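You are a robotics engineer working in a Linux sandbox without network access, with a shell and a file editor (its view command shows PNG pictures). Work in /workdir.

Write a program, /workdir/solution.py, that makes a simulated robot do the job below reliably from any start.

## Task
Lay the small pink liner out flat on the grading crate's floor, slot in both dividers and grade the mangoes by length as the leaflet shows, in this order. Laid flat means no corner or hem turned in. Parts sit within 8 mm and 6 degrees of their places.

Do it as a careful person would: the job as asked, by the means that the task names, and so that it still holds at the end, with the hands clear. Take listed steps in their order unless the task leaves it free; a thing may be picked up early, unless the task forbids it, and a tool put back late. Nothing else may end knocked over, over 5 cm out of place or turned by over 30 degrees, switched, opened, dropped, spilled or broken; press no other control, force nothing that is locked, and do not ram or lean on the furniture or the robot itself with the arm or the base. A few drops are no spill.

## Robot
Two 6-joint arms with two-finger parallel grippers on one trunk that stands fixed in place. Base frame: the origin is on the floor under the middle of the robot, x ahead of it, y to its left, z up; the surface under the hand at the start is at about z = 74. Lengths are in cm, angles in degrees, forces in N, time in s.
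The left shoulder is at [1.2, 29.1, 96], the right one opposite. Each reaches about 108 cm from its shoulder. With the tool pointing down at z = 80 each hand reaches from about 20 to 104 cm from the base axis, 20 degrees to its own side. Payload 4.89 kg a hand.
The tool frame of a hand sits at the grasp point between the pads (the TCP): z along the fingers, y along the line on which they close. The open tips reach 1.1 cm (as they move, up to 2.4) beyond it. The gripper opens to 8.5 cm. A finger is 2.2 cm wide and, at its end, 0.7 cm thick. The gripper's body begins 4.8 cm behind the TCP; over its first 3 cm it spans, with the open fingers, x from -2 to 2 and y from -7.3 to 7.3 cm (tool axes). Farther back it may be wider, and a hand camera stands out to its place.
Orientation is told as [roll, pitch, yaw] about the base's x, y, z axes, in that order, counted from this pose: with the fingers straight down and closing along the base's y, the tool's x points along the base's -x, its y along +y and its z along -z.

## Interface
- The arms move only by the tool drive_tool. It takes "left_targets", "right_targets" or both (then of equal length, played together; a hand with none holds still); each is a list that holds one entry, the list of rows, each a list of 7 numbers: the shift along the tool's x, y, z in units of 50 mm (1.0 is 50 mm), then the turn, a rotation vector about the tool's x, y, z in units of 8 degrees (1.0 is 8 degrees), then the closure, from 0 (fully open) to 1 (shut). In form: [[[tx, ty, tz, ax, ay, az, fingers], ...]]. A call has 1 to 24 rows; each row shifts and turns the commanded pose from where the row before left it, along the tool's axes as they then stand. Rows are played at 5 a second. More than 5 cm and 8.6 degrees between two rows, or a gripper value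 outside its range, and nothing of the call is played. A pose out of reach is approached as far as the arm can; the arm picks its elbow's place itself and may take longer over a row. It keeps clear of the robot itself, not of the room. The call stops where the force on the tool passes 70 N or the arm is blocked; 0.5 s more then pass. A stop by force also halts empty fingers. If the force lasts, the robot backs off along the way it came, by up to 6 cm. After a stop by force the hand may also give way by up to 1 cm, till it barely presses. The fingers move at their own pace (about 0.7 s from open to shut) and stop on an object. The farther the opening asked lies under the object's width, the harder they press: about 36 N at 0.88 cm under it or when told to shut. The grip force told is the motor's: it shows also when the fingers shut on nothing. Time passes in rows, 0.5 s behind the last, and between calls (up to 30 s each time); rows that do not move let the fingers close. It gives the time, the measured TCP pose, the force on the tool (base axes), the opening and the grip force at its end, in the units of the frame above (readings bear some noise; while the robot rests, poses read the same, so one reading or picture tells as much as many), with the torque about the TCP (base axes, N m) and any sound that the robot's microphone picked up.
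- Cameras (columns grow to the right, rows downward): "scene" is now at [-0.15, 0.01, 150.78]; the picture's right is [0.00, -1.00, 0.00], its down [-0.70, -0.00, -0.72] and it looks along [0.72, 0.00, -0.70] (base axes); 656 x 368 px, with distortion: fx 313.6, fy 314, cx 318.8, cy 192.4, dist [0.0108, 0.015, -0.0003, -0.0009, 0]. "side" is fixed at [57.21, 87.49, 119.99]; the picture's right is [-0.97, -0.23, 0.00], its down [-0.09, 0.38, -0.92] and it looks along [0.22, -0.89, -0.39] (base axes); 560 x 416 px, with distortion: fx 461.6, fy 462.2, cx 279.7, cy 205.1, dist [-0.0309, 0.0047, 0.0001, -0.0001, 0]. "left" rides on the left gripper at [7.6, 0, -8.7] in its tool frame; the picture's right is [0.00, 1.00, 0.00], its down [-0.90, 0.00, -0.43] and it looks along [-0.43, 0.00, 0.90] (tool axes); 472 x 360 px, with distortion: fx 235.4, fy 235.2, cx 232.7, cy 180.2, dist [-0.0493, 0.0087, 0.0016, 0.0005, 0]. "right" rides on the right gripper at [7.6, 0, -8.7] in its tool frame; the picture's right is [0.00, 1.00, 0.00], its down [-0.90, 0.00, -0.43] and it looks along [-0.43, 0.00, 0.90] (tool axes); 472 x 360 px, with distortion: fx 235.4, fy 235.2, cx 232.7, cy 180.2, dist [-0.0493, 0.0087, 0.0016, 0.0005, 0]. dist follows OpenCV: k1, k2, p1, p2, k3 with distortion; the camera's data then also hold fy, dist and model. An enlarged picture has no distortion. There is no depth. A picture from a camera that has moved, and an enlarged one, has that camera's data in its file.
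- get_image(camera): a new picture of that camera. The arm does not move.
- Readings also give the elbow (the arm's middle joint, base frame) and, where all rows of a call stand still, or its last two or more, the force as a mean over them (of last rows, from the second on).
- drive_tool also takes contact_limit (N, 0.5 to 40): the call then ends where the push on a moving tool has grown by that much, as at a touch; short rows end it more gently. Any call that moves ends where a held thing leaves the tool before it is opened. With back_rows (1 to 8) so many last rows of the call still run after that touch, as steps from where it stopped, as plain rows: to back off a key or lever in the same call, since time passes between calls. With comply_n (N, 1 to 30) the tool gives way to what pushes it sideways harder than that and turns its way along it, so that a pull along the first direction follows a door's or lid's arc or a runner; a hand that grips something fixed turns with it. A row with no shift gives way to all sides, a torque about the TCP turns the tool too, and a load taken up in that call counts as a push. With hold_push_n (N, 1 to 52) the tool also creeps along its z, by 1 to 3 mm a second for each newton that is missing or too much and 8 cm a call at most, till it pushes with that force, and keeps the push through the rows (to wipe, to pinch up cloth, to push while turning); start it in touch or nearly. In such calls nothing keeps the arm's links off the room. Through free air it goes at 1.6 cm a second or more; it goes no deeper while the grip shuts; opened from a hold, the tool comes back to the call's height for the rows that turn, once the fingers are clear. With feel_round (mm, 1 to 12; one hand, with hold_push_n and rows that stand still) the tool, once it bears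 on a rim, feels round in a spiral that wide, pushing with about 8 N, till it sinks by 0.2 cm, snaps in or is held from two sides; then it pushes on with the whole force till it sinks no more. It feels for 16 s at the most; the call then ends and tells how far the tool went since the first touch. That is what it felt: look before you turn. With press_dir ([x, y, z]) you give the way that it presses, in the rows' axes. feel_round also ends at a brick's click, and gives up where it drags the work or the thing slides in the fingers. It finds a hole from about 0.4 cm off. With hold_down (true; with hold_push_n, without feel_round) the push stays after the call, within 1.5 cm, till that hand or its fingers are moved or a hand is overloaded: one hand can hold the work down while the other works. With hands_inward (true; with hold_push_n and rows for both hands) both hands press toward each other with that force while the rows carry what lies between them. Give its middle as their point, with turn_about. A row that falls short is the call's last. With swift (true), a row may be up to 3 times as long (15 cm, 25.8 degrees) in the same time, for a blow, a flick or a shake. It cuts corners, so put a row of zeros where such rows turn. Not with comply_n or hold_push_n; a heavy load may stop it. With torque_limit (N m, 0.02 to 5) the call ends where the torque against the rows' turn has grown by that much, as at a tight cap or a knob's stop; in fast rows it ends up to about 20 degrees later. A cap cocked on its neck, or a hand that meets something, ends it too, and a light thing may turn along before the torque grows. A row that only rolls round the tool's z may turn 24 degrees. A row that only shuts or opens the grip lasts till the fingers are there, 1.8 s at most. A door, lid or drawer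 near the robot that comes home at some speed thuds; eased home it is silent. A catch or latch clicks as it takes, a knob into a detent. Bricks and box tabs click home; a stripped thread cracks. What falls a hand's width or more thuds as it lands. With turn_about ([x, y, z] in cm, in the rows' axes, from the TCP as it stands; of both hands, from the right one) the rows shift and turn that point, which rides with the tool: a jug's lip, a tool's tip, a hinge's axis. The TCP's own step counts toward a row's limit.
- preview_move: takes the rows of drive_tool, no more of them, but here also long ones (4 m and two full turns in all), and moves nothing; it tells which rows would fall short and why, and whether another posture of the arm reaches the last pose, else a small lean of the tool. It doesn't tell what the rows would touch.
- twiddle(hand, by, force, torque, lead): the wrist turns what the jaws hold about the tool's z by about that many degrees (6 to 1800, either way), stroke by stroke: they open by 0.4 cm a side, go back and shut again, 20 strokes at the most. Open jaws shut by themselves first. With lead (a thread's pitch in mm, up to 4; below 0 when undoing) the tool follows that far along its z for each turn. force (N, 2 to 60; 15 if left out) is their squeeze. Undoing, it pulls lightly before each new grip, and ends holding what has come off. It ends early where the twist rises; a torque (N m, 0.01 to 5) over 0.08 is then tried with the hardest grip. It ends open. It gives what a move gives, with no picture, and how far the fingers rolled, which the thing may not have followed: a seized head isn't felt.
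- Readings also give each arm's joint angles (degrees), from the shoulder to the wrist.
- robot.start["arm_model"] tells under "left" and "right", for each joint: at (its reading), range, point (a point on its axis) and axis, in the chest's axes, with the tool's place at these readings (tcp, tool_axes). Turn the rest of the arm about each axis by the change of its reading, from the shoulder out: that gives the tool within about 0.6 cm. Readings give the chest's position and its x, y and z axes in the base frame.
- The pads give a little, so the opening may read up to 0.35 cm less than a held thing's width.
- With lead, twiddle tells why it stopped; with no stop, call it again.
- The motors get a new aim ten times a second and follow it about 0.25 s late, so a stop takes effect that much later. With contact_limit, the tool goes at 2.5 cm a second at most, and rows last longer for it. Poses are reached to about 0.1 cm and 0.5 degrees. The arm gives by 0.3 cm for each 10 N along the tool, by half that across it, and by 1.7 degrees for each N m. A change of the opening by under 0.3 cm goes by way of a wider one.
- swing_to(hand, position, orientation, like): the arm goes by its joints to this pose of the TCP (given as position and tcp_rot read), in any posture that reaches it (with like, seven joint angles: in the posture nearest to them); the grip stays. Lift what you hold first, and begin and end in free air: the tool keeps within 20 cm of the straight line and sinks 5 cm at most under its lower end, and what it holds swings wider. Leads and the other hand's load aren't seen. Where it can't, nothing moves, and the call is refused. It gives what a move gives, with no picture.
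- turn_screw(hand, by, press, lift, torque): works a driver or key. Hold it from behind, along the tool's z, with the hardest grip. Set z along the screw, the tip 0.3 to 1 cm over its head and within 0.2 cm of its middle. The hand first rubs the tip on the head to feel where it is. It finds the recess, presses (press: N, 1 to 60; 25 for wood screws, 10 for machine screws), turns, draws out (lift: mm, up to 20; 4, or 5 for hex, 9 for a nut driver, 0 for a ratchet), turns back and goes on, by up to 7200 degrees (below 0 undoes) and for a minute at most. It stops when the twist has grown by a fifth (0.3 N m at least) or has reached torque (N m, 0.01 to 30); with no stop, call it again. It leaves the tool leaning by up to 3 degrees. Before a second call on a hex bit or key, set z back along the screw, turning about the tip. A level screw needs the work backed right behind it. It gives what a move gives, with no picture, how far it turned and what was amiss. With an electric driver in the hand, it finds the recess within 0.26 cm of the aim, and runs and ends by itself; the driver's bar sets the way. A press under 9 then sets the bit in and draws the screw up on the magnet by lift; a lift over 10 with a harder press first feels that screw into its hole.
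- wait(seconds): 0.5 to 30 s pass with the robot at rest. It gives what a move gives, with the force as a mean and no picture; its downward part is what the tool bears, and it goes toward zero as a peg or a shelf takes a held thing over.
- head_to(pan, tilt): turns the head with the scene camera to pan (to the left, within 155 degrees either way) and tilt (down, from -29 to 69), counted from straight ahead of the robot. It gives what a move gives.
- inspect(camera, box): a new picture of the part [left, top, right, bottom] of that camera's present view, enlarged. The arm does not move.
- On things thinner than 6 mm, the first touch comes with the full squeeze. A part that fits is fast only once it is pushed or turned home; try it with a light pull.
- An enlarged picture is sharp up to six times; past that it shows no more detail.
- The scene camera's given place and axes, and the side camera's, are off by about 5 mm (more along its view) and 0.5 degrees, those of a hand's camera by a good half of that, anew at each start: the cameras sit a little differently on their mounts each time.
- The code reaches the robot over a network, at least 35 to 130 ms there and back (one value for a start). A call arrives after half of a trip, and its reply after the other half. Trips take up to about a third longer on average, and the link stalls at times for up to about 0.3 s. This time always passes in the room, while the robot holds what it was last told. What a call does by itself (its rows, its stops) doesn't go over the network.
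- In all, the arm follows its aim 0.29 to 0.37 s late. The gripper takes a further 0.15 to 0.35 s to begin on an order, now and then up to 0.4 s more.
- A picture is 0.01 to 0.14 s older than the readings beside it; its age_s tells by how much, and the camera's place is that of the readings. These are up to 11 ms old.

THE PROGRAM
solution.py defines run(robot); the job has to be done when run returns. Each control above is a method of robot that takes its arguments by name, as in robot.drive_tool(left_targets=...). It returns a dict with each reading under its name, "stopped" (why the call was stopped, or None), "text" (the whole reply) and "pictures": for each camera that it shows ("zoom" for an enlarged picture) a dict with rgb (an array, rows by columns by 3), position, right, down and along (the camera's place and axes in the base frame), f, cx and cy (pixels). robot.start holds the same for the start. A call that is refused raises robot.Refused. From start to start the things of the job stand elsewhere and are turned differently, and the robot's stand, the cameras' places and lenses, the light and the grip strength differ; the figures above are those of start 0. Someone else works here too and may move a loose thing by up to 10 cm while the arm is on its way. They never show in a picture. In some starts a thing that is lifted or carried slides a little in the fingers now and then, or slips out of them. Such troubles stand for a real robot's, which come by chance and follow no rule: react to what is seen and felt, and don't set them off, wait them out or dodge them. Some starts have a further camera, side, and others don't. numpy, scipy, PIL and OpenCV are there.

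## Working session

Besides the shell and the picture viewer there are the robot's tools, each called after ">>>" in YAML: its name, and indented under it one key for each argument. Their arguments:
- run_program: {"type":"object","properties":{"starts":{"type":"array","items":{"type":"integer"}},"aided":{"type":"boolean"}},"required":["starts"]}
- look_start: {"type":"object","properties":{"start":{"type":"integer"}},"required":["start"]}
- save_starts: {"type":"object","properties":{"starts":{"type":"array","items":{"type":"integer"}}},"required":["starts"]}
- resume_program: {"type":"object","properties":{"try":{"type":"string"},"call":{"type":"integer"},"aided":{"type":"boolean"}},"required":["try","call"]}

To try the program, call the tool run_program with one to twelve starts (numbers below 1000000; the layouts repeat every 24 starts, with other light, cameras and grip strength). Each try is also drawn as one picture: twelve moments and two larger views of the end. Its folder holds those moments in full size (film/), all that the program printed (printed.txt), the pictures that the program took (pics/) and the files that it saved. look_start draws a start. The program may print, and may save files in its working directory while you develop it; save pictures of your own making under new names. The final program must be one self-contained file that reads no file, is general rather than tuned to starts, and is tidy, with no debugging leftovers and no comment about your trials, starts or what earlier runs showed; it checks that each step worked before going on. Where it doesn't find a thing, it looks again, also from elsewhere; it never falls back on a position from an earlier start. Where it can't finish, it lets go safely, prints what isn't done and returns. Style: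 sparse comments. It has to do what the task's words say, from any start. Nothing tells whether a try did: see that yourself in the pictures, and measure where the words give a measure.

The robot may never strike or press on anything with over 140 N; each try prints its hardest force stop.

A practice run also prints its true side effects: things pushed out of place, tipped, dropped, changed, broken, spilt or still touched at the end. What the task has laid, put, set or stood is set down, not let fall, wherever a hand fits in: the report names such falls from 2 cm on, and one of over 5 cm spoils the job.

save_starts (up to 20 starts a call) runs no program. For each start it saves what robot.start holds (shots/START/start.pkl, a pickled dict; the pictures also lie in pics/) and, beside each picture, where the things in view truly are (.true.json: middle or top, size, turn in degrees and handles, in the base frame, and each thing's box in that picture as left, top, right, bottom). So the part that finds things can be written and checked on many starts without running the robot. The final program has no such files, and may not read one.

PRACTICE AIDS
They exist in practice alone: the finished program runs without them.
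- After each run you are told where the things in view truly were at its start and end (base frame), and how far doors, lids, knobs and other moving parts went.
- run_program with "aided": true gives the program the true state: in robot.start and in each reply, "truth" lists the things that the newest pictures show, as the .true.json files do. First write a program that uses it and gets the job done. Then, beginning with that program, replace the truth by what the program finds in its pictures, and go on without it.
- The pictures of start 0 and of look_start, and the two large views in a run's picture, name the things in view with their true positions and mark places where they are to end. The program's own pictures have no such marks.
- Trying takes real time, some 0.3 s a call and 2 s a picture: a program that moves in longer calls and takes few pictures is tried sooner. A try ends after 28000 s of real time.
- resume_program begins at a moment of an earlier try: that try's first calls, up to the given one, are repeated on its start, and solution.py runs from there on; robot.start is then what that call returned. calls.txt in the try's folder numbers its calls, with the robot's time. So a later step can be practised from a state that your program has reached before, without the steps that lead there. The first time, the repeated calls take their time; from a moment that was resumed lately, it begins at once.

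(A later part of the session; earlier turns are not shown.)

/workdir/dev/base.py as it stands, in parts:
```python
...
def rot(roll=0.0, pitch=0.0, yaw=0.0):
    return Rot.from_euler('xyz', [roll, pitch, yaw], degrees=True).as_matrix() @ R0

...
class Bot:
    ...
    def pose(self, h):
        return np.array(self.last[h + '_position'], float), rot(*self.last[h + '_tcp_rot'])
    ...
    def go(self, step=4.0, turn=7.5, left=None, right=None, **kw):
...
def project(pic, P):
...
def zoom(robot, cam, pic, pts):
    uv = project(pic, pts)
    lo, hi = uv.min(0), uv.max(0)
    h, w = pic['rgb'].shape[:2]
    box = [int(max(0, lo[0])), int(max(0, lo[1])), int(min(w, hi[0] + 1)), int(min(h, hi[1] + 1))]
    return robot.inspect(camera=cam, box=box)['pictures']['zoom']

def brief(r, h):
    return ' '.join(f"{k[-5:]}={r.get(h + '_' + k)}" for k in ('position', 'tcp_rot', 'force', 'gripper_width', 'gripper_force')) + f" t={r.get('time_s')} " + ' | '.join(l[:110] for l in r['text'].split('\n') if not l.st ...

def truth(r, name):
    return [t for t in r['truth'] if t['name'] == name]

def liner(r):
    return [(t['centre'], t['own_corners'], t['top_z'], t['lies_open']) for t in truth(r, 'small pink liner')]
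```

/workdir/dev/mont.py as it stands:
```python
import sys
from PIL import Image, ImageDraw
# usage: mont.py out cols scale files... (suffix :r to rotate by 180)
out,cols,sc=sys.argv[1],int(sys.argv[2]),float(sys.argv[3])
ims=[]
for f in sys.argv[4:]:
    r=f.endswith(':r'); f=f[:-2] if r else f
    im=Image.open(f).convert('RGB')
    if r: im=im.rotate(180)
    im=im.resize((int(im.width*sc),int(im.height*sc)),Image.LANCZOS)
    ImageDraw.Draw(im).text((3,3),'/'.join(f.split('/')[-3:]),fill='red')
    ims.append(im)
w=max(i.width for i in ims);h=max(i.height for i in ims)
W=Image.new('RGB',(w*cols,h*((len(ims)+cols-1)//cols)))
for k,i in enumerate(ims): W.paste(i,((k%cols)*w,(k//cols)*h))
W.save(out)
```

View /workdir/dev/m2.png

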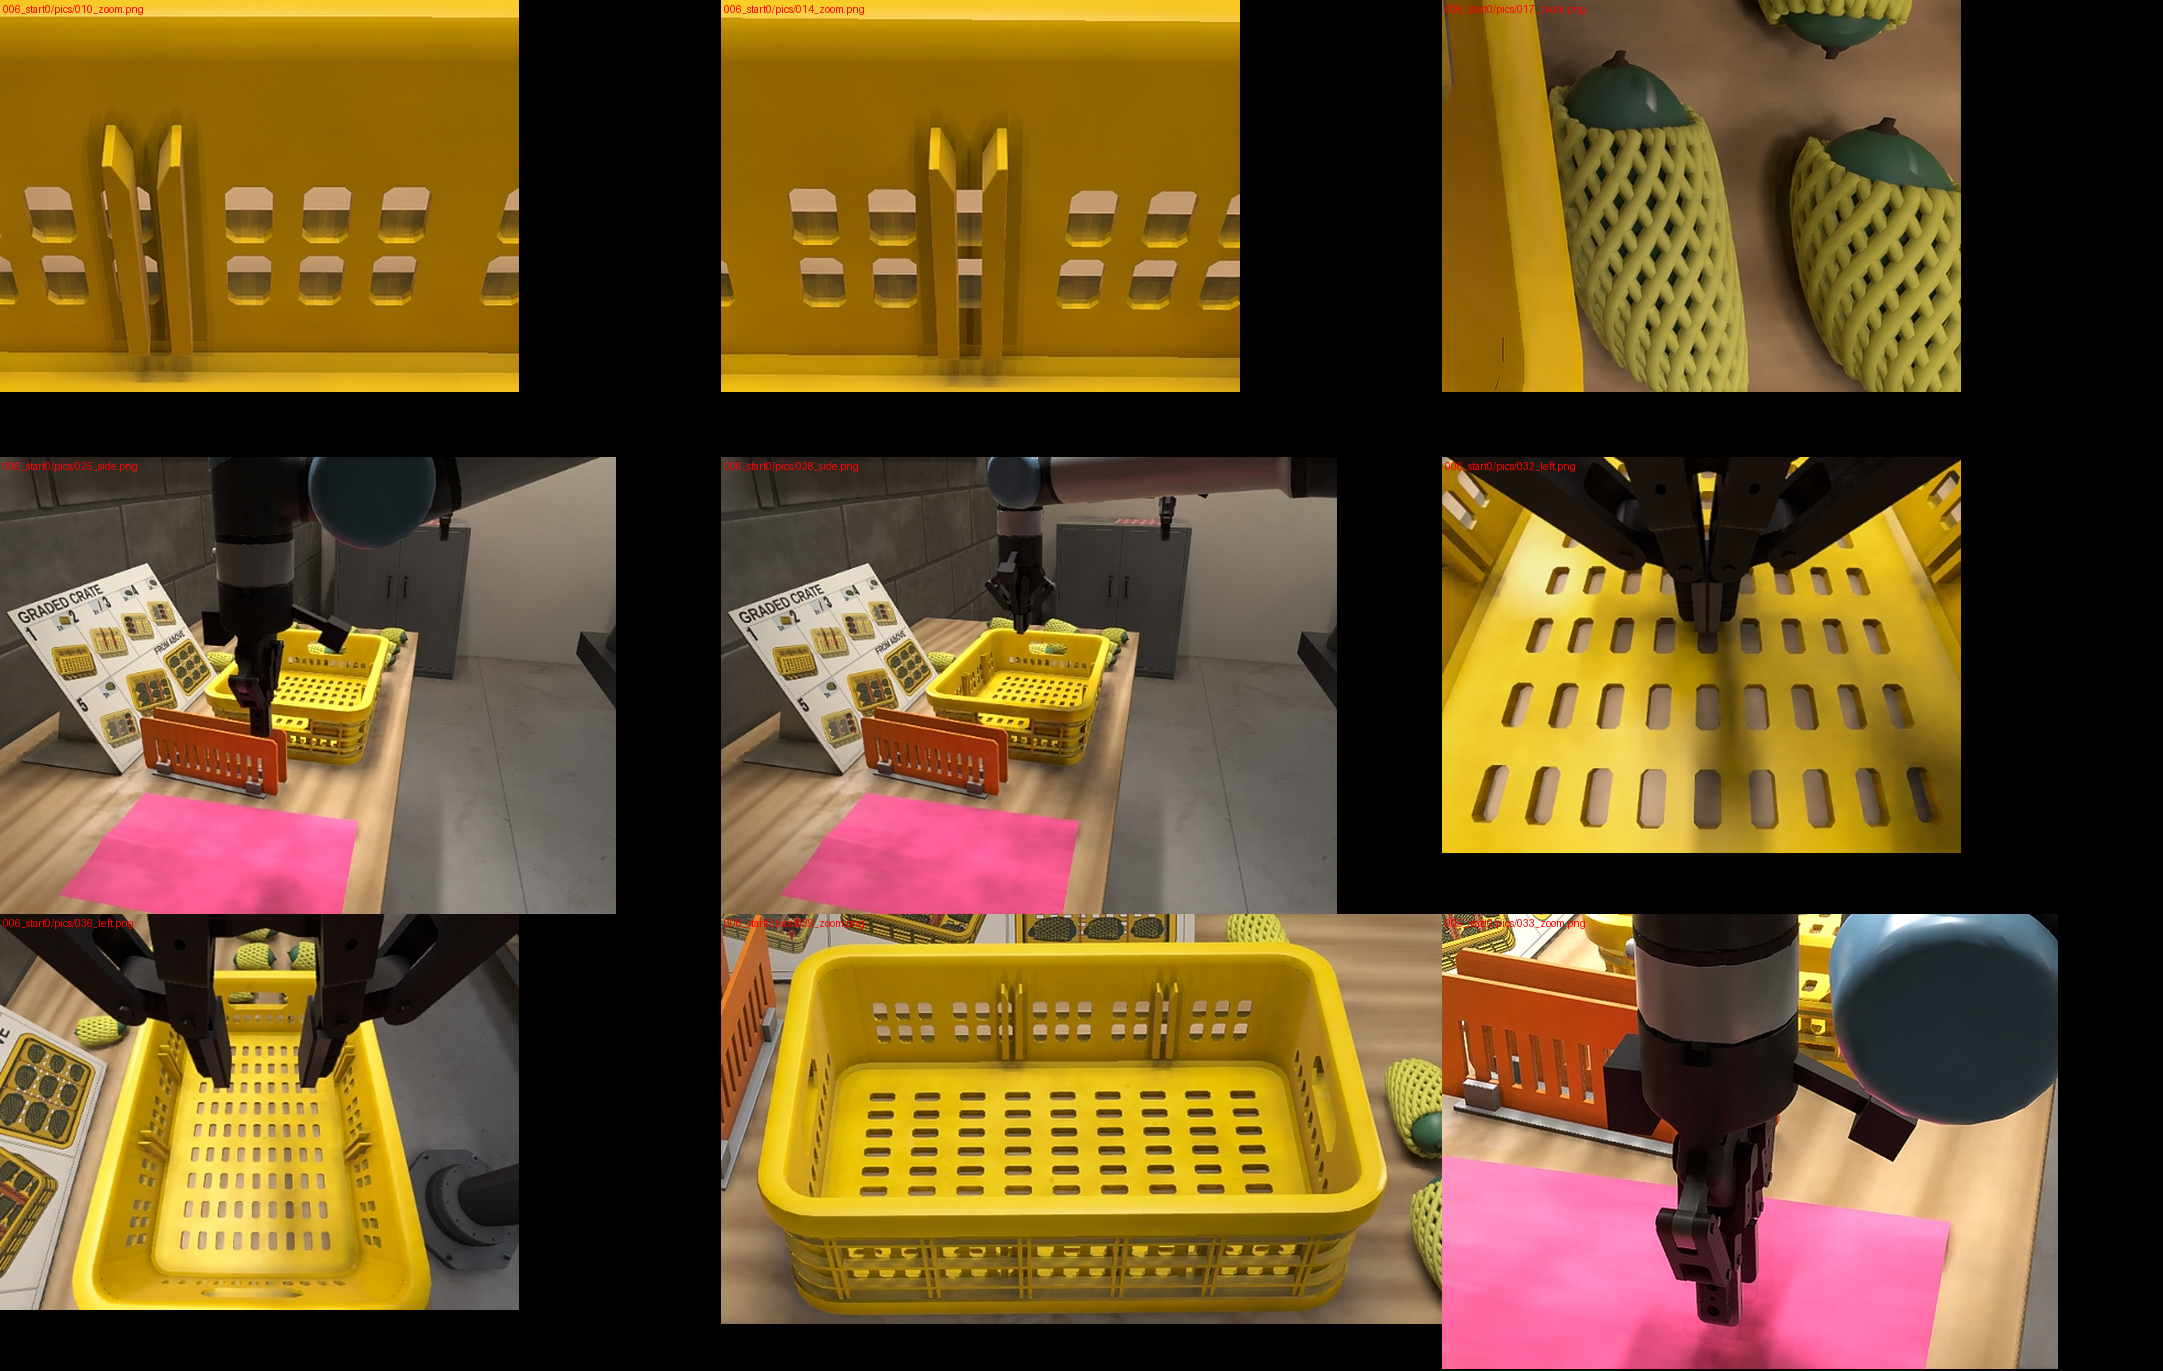

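```bash
cd /workdir; cat > dev/util.py <<'E'
import json, sys, glob, numpy as np, cv2
from PIL import Image
sys.path.insert(0,'/workdir/dev')
def load(f):
    f=f[:-4] if f.endswith('.png') else f
    p={k:(np.array(v) if isinstance(v,list) else v) for k,v in json.load(open(f+'.json')).items()}
    p['rgb']=np.array(Image.open(f+'.png').convert('RGB'))
    return p
def save(f,a): Image.fromarray(np.clip(a,0,255).astype(np.uint8)).save(f)
E
cat > dev/ba.py <<'E'
from util import *
from base import *
from scipy.optimize import least_squares
fs=['runs/005_start0/pics/004_right','runs/005_start0/pics/008_right','runs/005_start0/pics/012_right','runs/006_start0/pics/005_right','runs/006_start0/pics/009_right','runs/006_start0/pics/013_right']
pics=[load(f) for f in fs]
def fix(p,c):
    M=np.stack([p['right'],p['down'],p['along']],1)
    q=dict(p); q['position']=p['position']+M@c[:3]
    M=M@Rot.from_rotvec(c[3:6],degrees=True).as_matrix()
    q['right'],q['down'],q['along']=M.T
    return q
def blobs(p):
    f=p['rgb'].astype(np.float32)
    g=f[...,2]/(f[...,0]+8)
    t=g-cv2.morphologyEx(cv2.GaussianBlur(g,(0,0),0.8),cv2.MORPH_OPEN,np.ones((25,25),np.uint8))
    n,l,s,c=cv2.connectedComponentsWithStats((t>0.25).astype(np.uint8))
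    out=[]
    for i in range(1,n):
        if 12<s[i,4]<900:
            m=cv2.dilate((l==i).astype(np.uint8),np.ones((3,3),np.uint8))*np.clip(t-0.08,0,0.35)
            M=cv2.moments(m); out.append((M['m10']/M['m00'],M['m01']/M['m00']))
    return np.array(out)
B=[blobs(p) for p in pics]
I,J=[a.ravel() for a in np.meshgrid(np.arange(-4,5),np.arange(-4,5))]
def holes(x): return np.stack([79+x[9]+J*x[7],-3+x[10]-I*x[6],0*I+x[8]],1)
x=np.array([0,0,0,0,0,0,3.2,1.9,74.6,0,0.])
if __name__=='__main__':
  for it,th in enumerate((5,4,3,2,1.2)):
    M=[]
    for p,b in zip(pics,B):
        uv=project(fix(p,x),holes(x)); d=np.linalg.norm(uv[:,None]-b[None],axis=2)
        k=d.min(1)<th; M.append((k,b[d.argmin(1)][k]))
    f=lambda x: np.concatenate([(project(fix(p,x),holes(x))[k]-b).ravel() for p,(k,b) in zip(pics,M)]+[[(x[8]-74.6)*1]])
    r=least_squares(f,x,loss='soft_l1',f_scale=0.3); x=r.x
    print([int(k.sum()) for k,b in M],x.round(3),np.std(r.fun).round(3))
  for p,(k,b) in zip(pics,M): e=project(fix(p,x),holes(x))[k]-b; print(e.mean(0).round(2),e.std(0).round(2))
  np.save('dev/cal0_right.npy',x)
  def rect(p,z,s=22):
    U,V=np.meshgrid(np.arange(-22*s,22*s+1)/s,np.arange(16*s,-16*s-1,-1)/s)
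    uv=project(fix(p,x),np.stack([79+V,-3-U,0*U+z],-1)).astype(np.float32)
    return cv2.remap(p['rgb'],uv[...,0],uv[...,1],cv2.INTER_CUBIC)
  save('dev/m.png',np.vstack([np.hstack([rect(pics[i],85) for i in r]) for r in ((0,1),(2,3))]))
E
python3 dev/ba.py
```

```text
[25, 34, 26, 36, 16, 19] [-6.4000e-02  1.0400e-01  3.9000e-02 -3.3900e-01  9.3000e-02 -1.6700e-01
  3.4960e+00  2.0730e+00  7.4501e+01 -6.5000e-02  1.0500e-01] 0.306
[77, 54, 62, 58, 62, 59] [-5.2000e-02  1.2100e-01  2.2000e-02 -3.4900e-01  6.8000e-02 -1.8300e-01
  3.5030e+00  2.0770e+00  7.4515e+01 -6.8000e-02  1.0000e-01] 0.313
[77, 54, 62, 58, 62, 57] [-4.7000e-02  1.1700e-01  2.5000e-02 -3.5300e-01  6.0000e-02 -1.8600e-01
  3.5040e+00  2.0770e+00  7.4511e+01 -6.8000e-02  1.0000e-01] 0.247
[77, 54, 62, 58, 62, 57] [-4.7000e-02  1.1700e-01  2.5000e-02 -3.5300e-01  6.0000e-02 -1.8600e-01
  3.5040e+00  2.0770e+00  7.4511e+01 -6.8000e-02  1.0000e-01] 0.247
[77, 53, 62, 57, 62, 56] [-5.0000e-02  1.2300e-01  2.3000e-02 -3.4600e-01  6.4000e-02 -1.8600e-01
  3.5030e+00  2.0760e+00  7.4518e+01 -6.8000e-02  1.0000e-01] 0.224
[ 0.09 -0.08] [0.2  0.21]
[-0.06 -0.02] [0.17 0.17]
[-0.01 -0.04] [0.19 0.2 ]
[-0.03  0.1 ] [0.16 0.19]
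[0.02 0.02] [0.32 0.23]
[-0.05  0.02] [0.31 0.2 ]
```

View /workdir/dev/m.png

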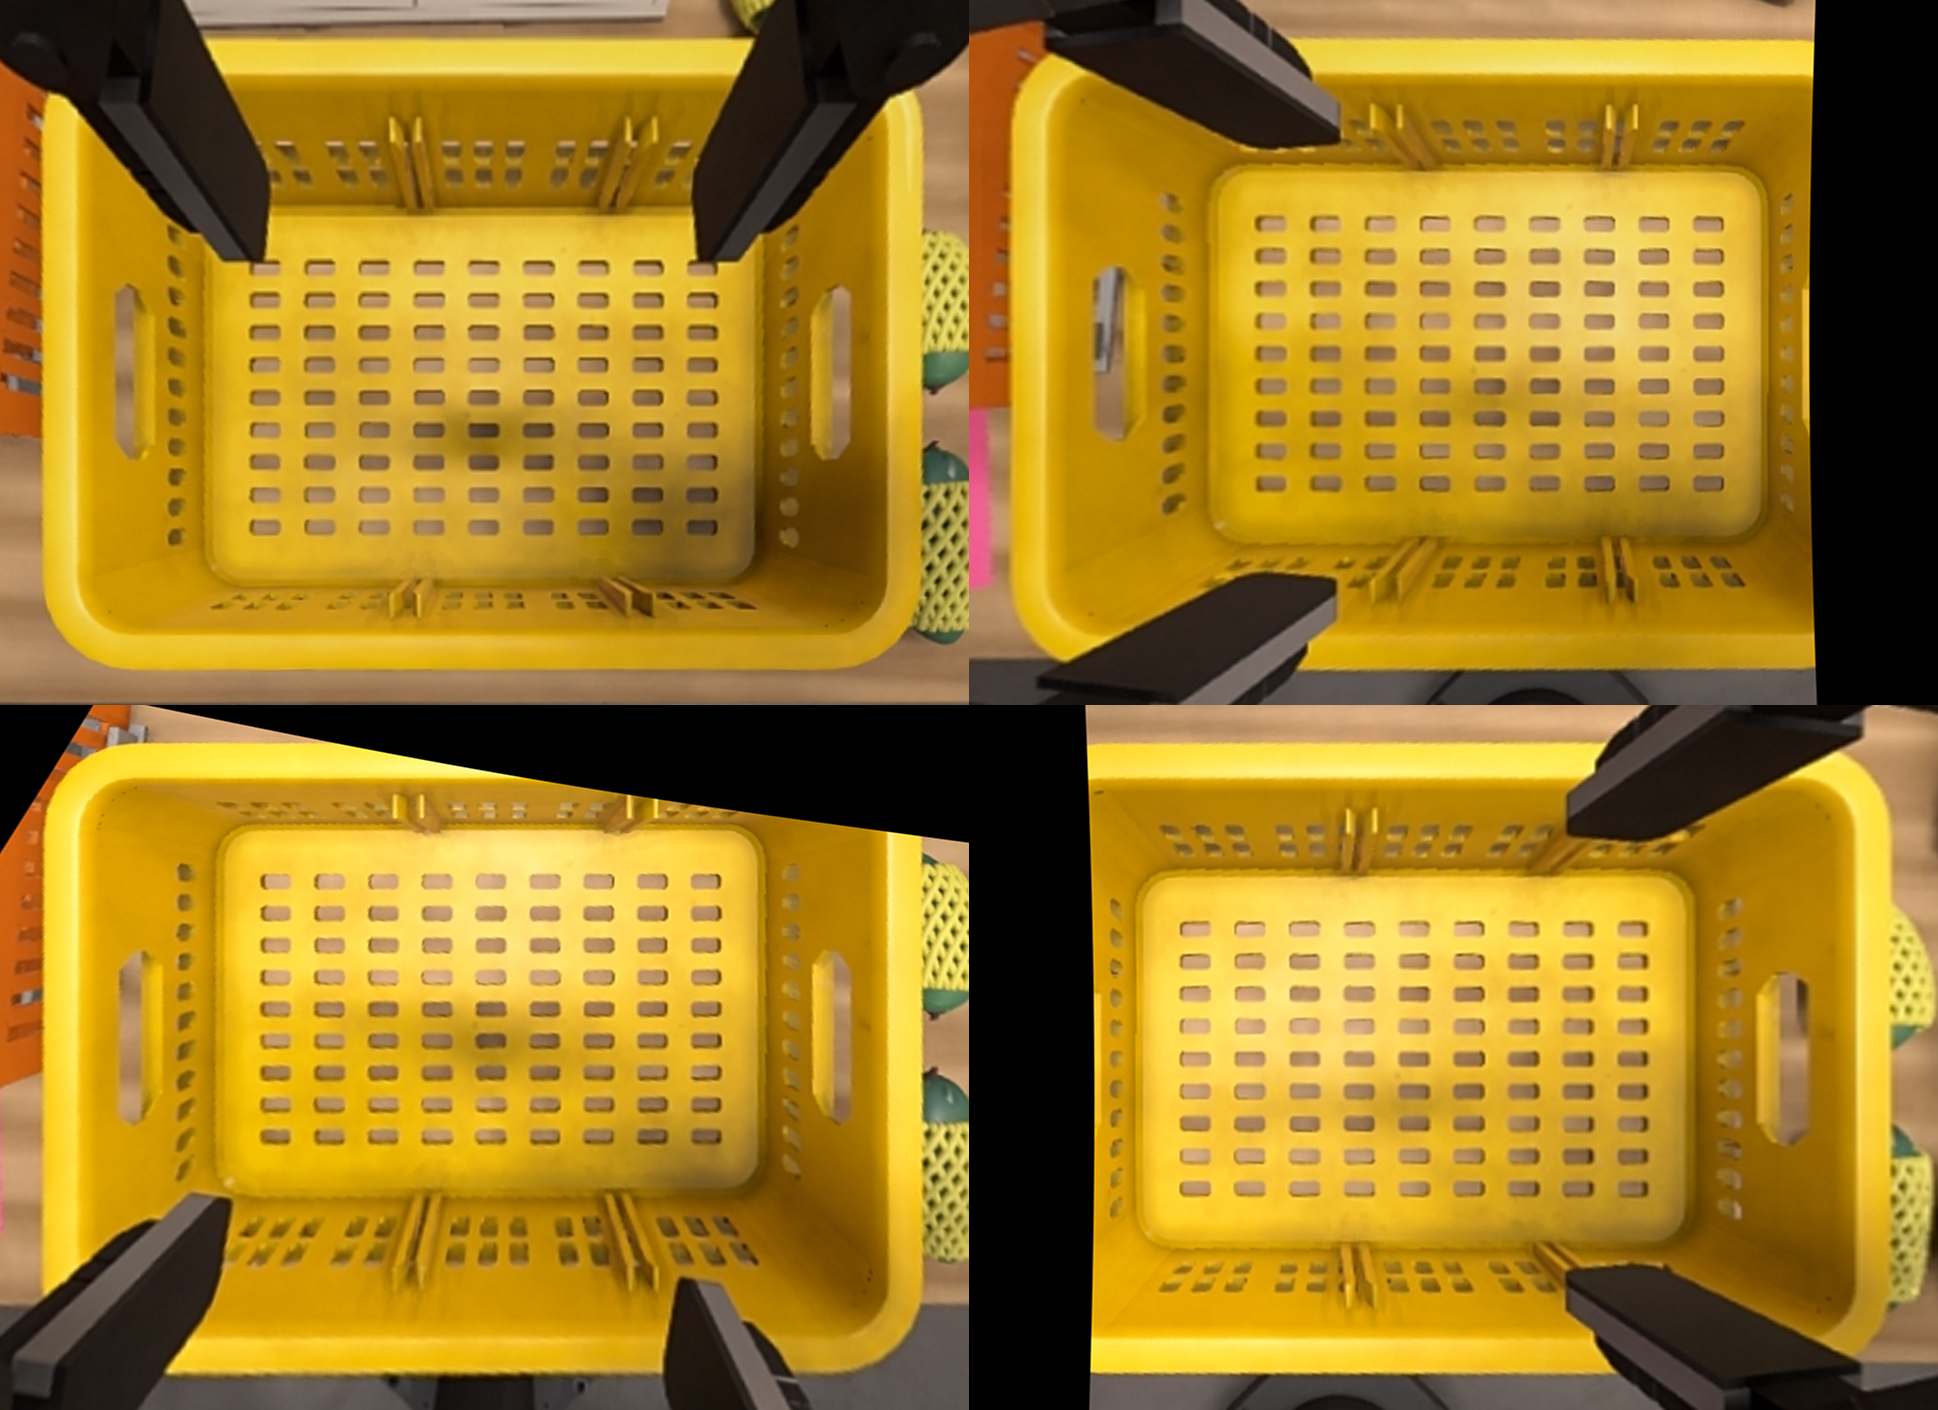

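```bash
cd /workdir; cat > dev/g.py <<'E'
from ba import *
x=np.load('dev/cal0_right.npy')
def ray(p,u,v):
    n=cv2.undistortPoints(np.array([[[u,v]]],float),np.array([[p['f'],0,p['cx']],[0,p.get('fy',p['f']),p['cy']],[0,0,1]]),p.get('dist',np.zeros(5)))[0,0]
    return p['right']*n[0]+p['down']*n[1]+p['along']
za,zb=[fix(load('runs/006_start0/pics/'+n),x) for n in('010_zoom','014_zoom')]
s=50
def wall(p,X,y0):
    U,V=np.meshgrid(np.arange(-3*s,3*s+1)/s,np.arange(86*s,74*s-1,-1)/s)
    uv=project(p,np.stack([0*U+79+x[9]+X,-3+x[10]-y0-U,V],-1)).astype(np.float32)
    im=cv2.remap(p['rgb'],uv[...,0],uv[...,1],cv2.INTER_CUBIC)
    for k in range(7): cv2.line(im,(k*s,0),(k*s,12),(255,0,0),1)
    for k in range(13): cv2.line(im,(0,k*s),(12,k*s),(255,0,0),1)
    cv2.line(im,(3*s,0),(3*s,12*s),(0,0,255),1)
    return im
a,b=[fix(pics[i],x) for i in (4,5)]
save('dev/m.png',np.vstack([np.hstack([wall(za,X,-3.7),wall(b,X,-3.7),wall(zb,X,7.4),wall(a,X,7.4)]) for X in (11.0,12.0)]))
# leaflet
z=load('runs/004_start0/pics/003_zoom')
save('dev/m2.png',cv2.resize(z['rgb'][::-1,::-1],None,fx=3,fy=3,interpolation=cv2.INTER_CUBIC))
E
python3 dev/g.py
```

```text
(no output)
```

View /workdir/dev/m.png

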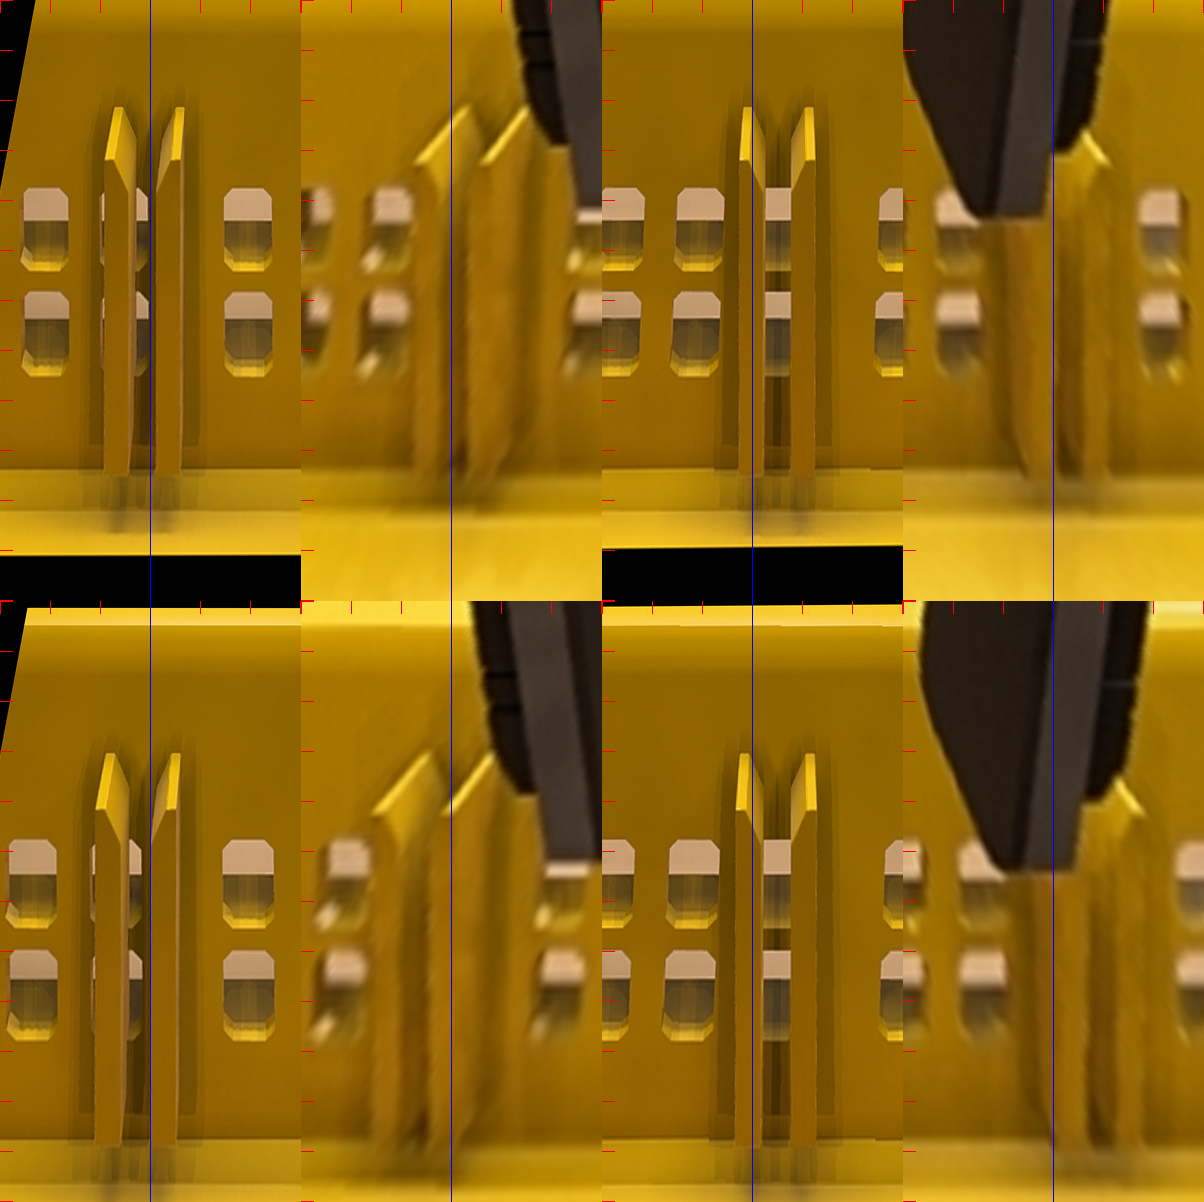

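```bash
cd /workdir; cat dev/base.py > solution.py; cat >> solution.py <<'E'

def run(robot):
    b = Bot(robot)
    key = round(robot.start['left_position'][1], 1)
    op, d, F = {9.4: (3.5, 0, 5), 13.9: (3.5, 8, 5), 11.4: (4.5, 4, 5), 8.5: (3.0, 12, 8)}[key]
    print('PARAM', op, d, F)
    g = 1 - op / 8.54
    L = truth(robot.start, 'small pink liner')[0]
    C = truth(robot.start, "grading crate's floor")[0]
    c = np.array(L['centre'][:2]) - d * np.array([np.cos(0.035), np.sin(0.035)])
    if key == 9.4:
        r = b.go(left=[([88, -3, 97], rot(0, -25, 0))], right=[([55, -45, 105], rot())])
        p = robot.get_image(camera='left')['pictures']['left']
        zoom(robot, 'left', p, [[107, 1, 74], [107, -13, 74], [112, 1, 84], [112, -13, 84]])
    r = b.go(right=[([55, -45, 105], rot())], left=[([*c, 100], rot(0, 0, 2), g), ([*c, 78], None)])
    r = b.go(step=0.5, left=[([*c, 74.5], None)], contact_limit=3)
    r = b.go(left=[(None, None, g, 2), (None, None, 1.0, 6)], hold_push_n=F)
    print(brief(r, 'left'))
    r = b.go(left=[([*c, 95], None)])
    r = robot.get_image(camera='side')
    print(liner(r))
    t = np.array(C['top'][:2]) + [0, d]
    r = b.go(left=[([*t, 95], rot(0, 0, -90))])
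    r = robot.get_image(camera='side')
    print(liner(r))
    r = b.go(step=1.5, left=[([*t, 80], None)])
    r = b.go(step=0.5, left=[([*t, 76], None)], contact_limit=3)
    print(brief(r, 'left'))
    r = robot.get_image(camera='left')
    print(liner(r))
    r = b.go(left=[(b.pose('left')[0] + [0, 0, 0.3], None), (None, None, g, 4)])
    r = b.go(left=[([*t, 97], None)])
    r = b.go(left=[([60, 40, 105], rot())])
    r = robot.get_image(camera='scene')
    print(liner(r))
    zoom(robot, 'scene', r['pictures']['scene'], [[64, 18, 74], [64, -24, 74], [94, 18, 86], [94, -24, 86], [64, 18, 86], [64, -24, 86]])
E
cat > dev/pr.sh <<'E'
#!/bin/bash
# print the output of the last N runs
for d in $(ls -d /workdir/runs/* | tail -${1:-1}); do echo "== $d"; cut -c1-${2:-260} $d/printed.txt; done
E
chmod +x dev/pr.sh
```

```text
(no output)
```

>>> run_program:
  starts: [0,10,15,18]
  aided: true

```text
start 0: the program ran to its end; ended at 31 s after 18 calls; force stops 0; side effects: none; picture: runs/007_start0/film.png
truly, at the start (base frame, cm): small pink liner middle [80.0, 40.5, 74.1], its own corners [[63.9, 29.5, 74.0], [96.8, 30.7, 74.0], [96.1, 51.5, 74.0], [63.1, 50.4, 74.0]], 100% lying open; grading crate's floor top [79.0, -3.0, 74.8], turned -90.0 degrees; crate divider middle [88.2, 25.7, 79.1], turned -6.0 degrees; crate divider middle [87.8, 22.1, 79.1], turned -6.0 degrees; long netted mango middle [69.4, -30.0, 76.5], turned 7.0 degrees; long netted mango middle [96.4, -39.7, 76.5], turned 174.0 degrees; long netted mango middle [80.7, -50.7, 76.5], turned -21.0 degrees; medium netted mango middle [84.3, -30.4, 76.3], turned -176.0 degrees; medium netted mango middle [68.1, -39.0, 76.3], turned -3.0 degrees; medium netted mango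 middle [98.2, -51.1, 76.3], turned 7.0 degrees; short netted mango middle [105.5, -20.4, 76.1], turned 14.0 degrees; short netted mango middle [80.2, -39.7, 76.1], turned 180.0 degrees; short netted mango middle [65.8, -50.4, 76.1], turned 164.0 degrees; grading crate middle [79.0, -3.0, 79.5], turned -90.0 degrees
truly, at the end (base frame, cm): small pink liner middle [79.2, -3.0, 75.8], its own corners [[69.8, 13.4, 74.8], [70.3, -19.5, 74.8], [88.5, -19.4, 75.6], [88.1, 13.3, 74.8]], 90% lying open; grading crate's floor top [79.0, -3.0, 74.8], turned -90.0 degrees; crate divider middle [88.2, 25.7, 79.1], turned -6.0 degrees; crate divider middle [87.8, 22.1, 79.1], turned -6.0 degrees; long netted mango middle [69.4, -30.0, 76.5], turned 7.0 degrees; long netted mango middle [96.4, -39.7, 76.5], turned 174.0 degrees; long netted mango middle [80.7, -50.7, 76.5], turned -21.0 degrees; medium netted mango middle [84.3, -30.4, 76.3], turned -176.0 degrees; medium netted mango middle [68.1, -39.0, 76.3], turned -3.0 degrees; medium netted mango middle [98.2, -51.1, 76.3], turned 7.0 degrees; short netted mango middle [105.5, -20.4, 76.1], turned 14.0 degrees; short netted mango middle [80.2, -39.7, 76.1], turned 180.0 degrees; short netted mango middle [65.8, -50.4, 76.1], turned 164.0 degrees; divider holder middle [88.0, 23.9, 75.1], turned -6.0 degrees
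PARAM 3.5 0 5
ition=[80.19, 40.45, 76.54] p_rot=[-0.2, -0.5, 1.6] force=[-0.4, 0.4, 4.5] width=0.13 force=35.4 t=12.6 
[([79.9, 40.4, 92.2], [[63.5, 32.1, 92.4], [96.0, 31.1, 90.5], [95.7, 48.8, 86.6], [63.7, 49.2, 92.8]], 98.1, 0.82)]
[([79.0, -3.0, 91.8], [[71.1, 13.2, 96.5], [69.5, -17.8, 87.4], [86.8, -19.2, 87.0], [87.2, 13.4, 89.9]], 97.4, 0.78)]
ition=[79.09, -3.08, 77.39] p_rot=[0.1, 0.2, -89.7] force=[0.6, 0.2, 2.3] width=0.13 force=36.2 t=23.1 stopped in row 8 (left hand): the force on the tool changed by as much as was asked; the commanded pose now li
[([79.2, -3.0, 76.3], [[71.2, 13.3, 75.2], [70.0, -19.2, 75.5], [88.5, -19.1, 77.4], [86.4, 13.5, 75.0]], 80.8, 0.82)]
[([79.2, -3.0, 75.8], [[69.8, 13.4, 74.8], [70.3, -19.5, 74.8], [88.5, -19.4, 75.6], [88.1, 13.3, 74.8]], 79.3, 0.9)]

start 10: the program ran to its end; ended at 28 s after 15 calls; force stops 0; side effects: none; picture: runs/007_start10/film.png
truly, at the start (base frame, cm): small pink liner middle [80.0, 40.5, 74.1], its own corners [[63.9, 29.5, 74.0], [96.9, 30.6, 74.0], [96.1, 51.5, 74.0], [63.2, 50.4, 74.0]], 100% lying open; grading crate's floor top [79.0, -3.0, 74.8], turned -90.0 degrees; crate divider middle [77.3, 25.9, 79.1], turned -11.0 degrees; crate divider middle [76.7, 22.3, 79.1], turned -11.0 degrees; long netted mango middle [67.8, -29.0, 76.5], turned -3.0 degrees; long netted mango middle [96.6, -39.7, 76.5], turned -174.0 degrees; long netted mango middle [80.9, -47.2, 76.5], turned -2.0 degrees; medium netted mango middle [81.6, -29.0, 76.3], turned -176.0 degrees; medium netted mango middle [68.2, -38.8, 76.3], turned -4.0 degrees; medium netted mango middle [104.7, -48.4, 76.3], turned 4.0 degrees; short netted mango middle [104.3, -29.7, 76.1], turned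 -15.0 degrees; short netted mango middle [79.9, -38.5, 76.1], turned -174.0 degrees; short netted mango middle [68.0, -52.6, 76.1], turned 172.0 degrees; divider holder middle [77.0, 24.1, 75.1], turned -11.0 degrees; grading crate middle [79.0, -3.0, 79.5], turned -90.0 degrees
truly, at the end (base frame, cm): small pink liner middle [79.0, -2.9, 75.8], its own corners [[70.1, 13.9, 74.8], [68.0, -18.7, 74.8], [88.8, -19.5, 74.8], [88.4, 12.6, 79.5]], 95% lying open; grading crate's floor top [79.0, -3.0, 74.8], turned -90.0 degrees; crate divider middle [77.3, 25.9, 79.1], turned -11.0 degrees; crate divider middle [76.7, 22.3, 79.1], turned -11.0 degrees; long netted mango middle [67.8, -29.0, 76.5], turned -3.0 degrees; long netted mango middle [96.6, -39.7, 76.5], turned -174.0 degrees; long netted mango middle [80.9, -47.2, 76.5], turned -2.0 degrees; medium netted mango middle [81.6, -29.0, 76.3], turned -176.0 degrees; medium netted mango middle [68.2, -38.8, 76.3], turned -4.0 degrees; medium netted mango middle [104.7, -48.4, 76.3], turned 4.0 degrees; short netted mango middle [104.3, -29.7, 76.1], turned -15.0 degrees; short netted mango middle [79.9, -38.5, 76.1], turned -174.0 degrees; short netted mango middle [68.0, -52.6, 76.1], turned 172.0 degrees; divider holder middle [77.0, 24.1, 75.1], turned -11.0 degrees
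PARAM 3.5 8 5
ition=[72.05, 40.26, 76.49] p_rot=[0.1, 0.2, 1.8] force=[-0.3, 0.9, 4.7] width=0.14 force=21.5 t=9.4 
[([79.9, 40.8, 90.3], [[63.7, 31.5, 89.4], [96.4, 33.5, 86.0], [95.5, 50.5, 87.1], [63.7, 49.2, 92.4]], 95.6, 0.81)]
[([78.9, -2.9, 91.5], [[70.7, 13.7, 92.4], [70.6, -18.5, 85.7], [88.0, -19.6, 91.1], [87.2, 13.3, 89.3]], 95.5, 0.84)]
ition=[79.05, 5.01, 77.32] p_rot=[0.2, -0.4, -89.9] force=[0.0, -0.9, 1.3] width=0.14 force=21.7 t=20.1 stopped in row 9 (left hand): the force on the tool changed by as much as was asked; the commanded pose now li
[([78.8, -2.8, 76.2], [[70.8, 13.4, 78.5], [67.8, -18.3, 74.8], [88.8, -19.1, 74.8], [86.6, 13.0, 79.8]], 79.8, 0.88)]
[([79.0, -2.9, 75.8], [[70.1, 13.9, 74.8], [68.0, -18.7, 74.8], [88.8, -19.5, 74.8], [88.4, 12.6, 79.5]], 79.5, 0.95)]

start 15: the program ran to its end; ended at 31 s after 15 calls; force stops 0; side effects: none; picture: runs/007_start15/film.png
truly, at the start (base frame, cm): small pink liner middle [80.0, 40.5, 74.1], its own corners [[63.9, 29.5, 74.0], [96.8, 30.7, 74.0], [96.1, 51.5, 74.0], [63.1, 50.4, 74.0]], 100% lying open; grading crate's floor top [79.0, -3.0, 74.8], turned -90.0 degrees; crate divider middle [87.8, 25.8, 79.1], turned -8.0 degrees; crate divider middle [87.3, 22.2, 79.1], turned -8.0 degrees; long netted mango middle [67.8, -28.4, 76.5], turned 4.0 degrees; long netted mango middle [93.8, -39.2, 76.5], turned 178.0 degrees; long netted mango middle [80.9, -52.2, 76.5], turned -4.0 degrees; medium netted mango middle [81.8, -29.2, 76.3], turned 164.0 degrees; medium netted mango middle [68.6, -37.1, 76.3], turned -9.0 degrees; medium netted mango middle [95.7, -49.0, 76.3], turned -18.0 degrees; short netted mango middle [98.2, -28.4, 76.1], turned 2.0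 degrees; short netted mango middle [81.6, -39.6, 76.1], turned -180.0 degrees; short netted mango middle [66.9, -47.0, 76.1], turned 169.0 degrees; grading crate middle [79.0, -3.0, 79.5], turned -90.0 degrees
truly, at the end (base frame, cm): small pink liner middle [79.0, -3.2, 75.7], its own corners [[71.1, 14.0, 74.8], [68.0, -18.9, 74.8], [88.7, -19.8, 75.3], [88.2, 12.2, 79.8]], 93% lying open; grading crate's floor top [79.0, -3.0, 74.8], turned -90.0 degrees; crate divider middle [87.8, 25.8, 79.1], turned -8.0 degrees; crate divider middle [87.3, 22.2, 79.1], turned -8.0 degrees; long netted mango middle [67.8, -28.4, 76.5], turned 4.0 degrees; long netted mango middle [93.8, -39.2, 76.5], turned 178.0 degrees; long netted mango middle [80.9, -52.2, 76.5], turned -4.0 degrees; medium netted mango middle [81.8, -29.2, 76.3], turned 164.0 degrees; medium netted mango middle [68.6, -37.1, 76.3], turned -9.0 degrees; medium netted mango middle [95.7, -49.0, 76.3], turned -18.0 degrees; short netted mango middle [98.2, -28.4, 76.1], turned 2.0 degrees; short netted mango middle [81.6, -39.6, 76.1], turned -180.0 degrees; short netted mango middle [66.9, -47.0, 76.1], turned 169.0 degrees; divider holder middle [87.6, 24.0, 75.1], turned -8.0 degrees
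PARAM 4.5 4 5
ition=[75.95, 40.46, 76.51] p_rot=[0.2, -0.1, 1.8] force=[-1.4, 0.1, 5.1] width=0.16 force=7.1 t=13.0 
[([80.3, 40.4, 92.0], [[63.7, 31.8, 92.6], [96.1, 31.3, 88.2], [96.4, 49.5, 89.3], [66.0, 50.1, 97.6]], 98.7, 0.82)]
[([78.9, -3.3, 92.4], [[70.6, 13.6, 93.4], [69.3, -18.8, 88.6], [87.8, -19.6, 90.3], [89.1, 11.0, 97.0]], 98.7, 0.83)]
ition=[79.1, 0.96, 77.33] p_rot=[-0.1, -0.2, -89.7] force=[0.3, 0.2, 1.4] width=0.16 force=6.8 t=23.4 stopped in row 8 (left hand): the force on the tool changed by as much as was asked; the commanded pose now li
[([78.8, -3.1, 75.9], [[71.8, 13.7, 75.1], [68.1, -18.6, 74.8], [87.8, -19.7, 75.1], [86.5, 12.1, 81.1]], 81.1, 0.86)]
[([79.0, -3.2, 75.7], [[71.1, 14.0, 74.8], [68.0, -18.9, 74.8], [88.7, -19.8, 75.3], [88.2, 12.2, 79.8]], 81.1, 0.93)]

start 18: the program ran to its end; ended at 27 s after 15 calls; force stops 0; side effects: none; picture: runs/007_start18/film.png
truly, at the start (base frame, cm): small pink liner middle [80.0, 40.5, 74.1], its own corners [[63.9, 29.5, 74.0], [96.8, 30.7, 74.0], [96.1, 51.5, 74.0], [63.1, 50.4, 74.0]], 100% lying open; grading crate's floor top [79.0, -3.0, 74.8], turned -90.0 degrees; crate divider middle [90.0, 25.8, 79.1], turned 1.0 degrees; crate divider middle [90.0, 22.2, 79.1], turned 1.0 degrees; long netted mango middle [67.3, -28.9, 76.5], turned 5.0 degrees; long netted mango middle [97.6, -38.9, 76.5], turned 178.0 degrees; long netted mango middle [80.7, -52.1, 76.5], turned 2.0 degrees; medium netted mango middle [82.4, -29.9, 76.3], turned 172.0 degrees; medium netted mango middle [68.2, -38.0, 76.3], turned -10.0 degrees; medium netted mango middle [94.7, -52.5, 76.3], turned 37.0 degrees; short netted mango middle [102.2, -28.9, 76.1], turned 8.0 degrees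; short netted mango middle [82.0, -41.5, 76.1], turned -152.0 degrees; short netted mango middle [66.7, -49.2, 76.1], turned -157.0 degrees; grading crate middle [79.0, -3.0, 79.5], turned -90.0 degrees
truly, at the end (base frame, cm): small pink liner middle [78.5, -2.5, 75.9], its own corners [[70.9, 14.7, 75.8], [67.2, -17.9, 74.8], [87.9, -19.3, 75.1], [87.1, 12.5, 81.0]], 93% lying open; grading crate's floor top [79.0, -3.0, 74.8], turned -90.0 degrees; crate divider middle [90.0, 25.8, 79.1], turned 1.0 degrees; crate divider middle [90.0, 22.2, 79.1], turned 1.0 degrees; long netted mango middle [67.3, -28.9, 76.5], turned 5.0 degrees; long netted mango middle [97.6, -38.9, 76.5], turned 178.0 degrees; long netted mango middle [80.7, -52.1, 76.5], turned 2.0 degrees; medium netted mango middle [82.4, -29.9, 76.3], turned 172.0 degrees; medium netted mango middle [68.2, -38.0, 76.3], turned -10.0 degrees; medium netted mango middle [94.7, -52.5, 76.3], turned 37.0 degrees; short netted mango middle [102.2, -28.9, 76.1], turned 8.0 degrees; short netted mango middle [82.0, -41.5, 76.1], turned -152.0 degrees; short netted mango middle [66.7, -49.2, 76.1], turned -157.0 degrees
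PARAM 3.0 12 8
ition=[67.99, 40.17, 76.48] p_rot=[0.4, -0.4, 2.1] force=[-1.7, 0.7, 10.0] width=0.17 force=41.8 t=8.5 
[([79.1, 39.9, 93.6], [[62.0, 33.6, 93.6], [94.3, 30.4, 89.8], [96.0, 48.5, 95.5], [63.4, 49.0, 93.1]], 97.0, 0.85)]
[([78.2, -2.3, 92.1], [[71.8, 15.0, 90.3], [71.5, -16.9, 82.8], [85.8, -19.4, 95.8], [85.4, 13.3, 97.7]], 97.7, 0.72)]
ition=[79.02, 9.1, 77.33] p_rot=[0.3, 0.0, -90.1] force=[0.1, -0.7, 1.8] width=0.17 force=41.6 t=18.9 stopped in row 8 (left hand): the force on the tool changed by as much as was asked; the commanded pose now li
[([78.0, -1.8, 76.2], [[71.7, 14.9, 77.9], [66.9, -16.2, 77.1], [86.2, -19.2, 76.3], [86.7, 13.4, 79.0]], 79.0, 0.88)]
[([78.5, -2.5, 75.9], [[70.9, 14.7, 75.8], [67.2, -17.9, 74.8], [87.9, -19.3, 75.1], [87.1, 12.5, 81.0]], 81.0, 0.93)]
```

```bash
cd /workdir; F=""; for d in $(ls -d runs/* | tail -4); do P=$d/pics; Z=($(ls $P/*zoom.png));S=($(ls $P/*side.png)); L=($(ls $P/*left.png)); F="$F ${S[2]} ${L[-1]}:r ${Z[-1]}"; done; python3 dev/mont.py dev/m2.png 3 0.85 $F
```

```text
(no output)
```

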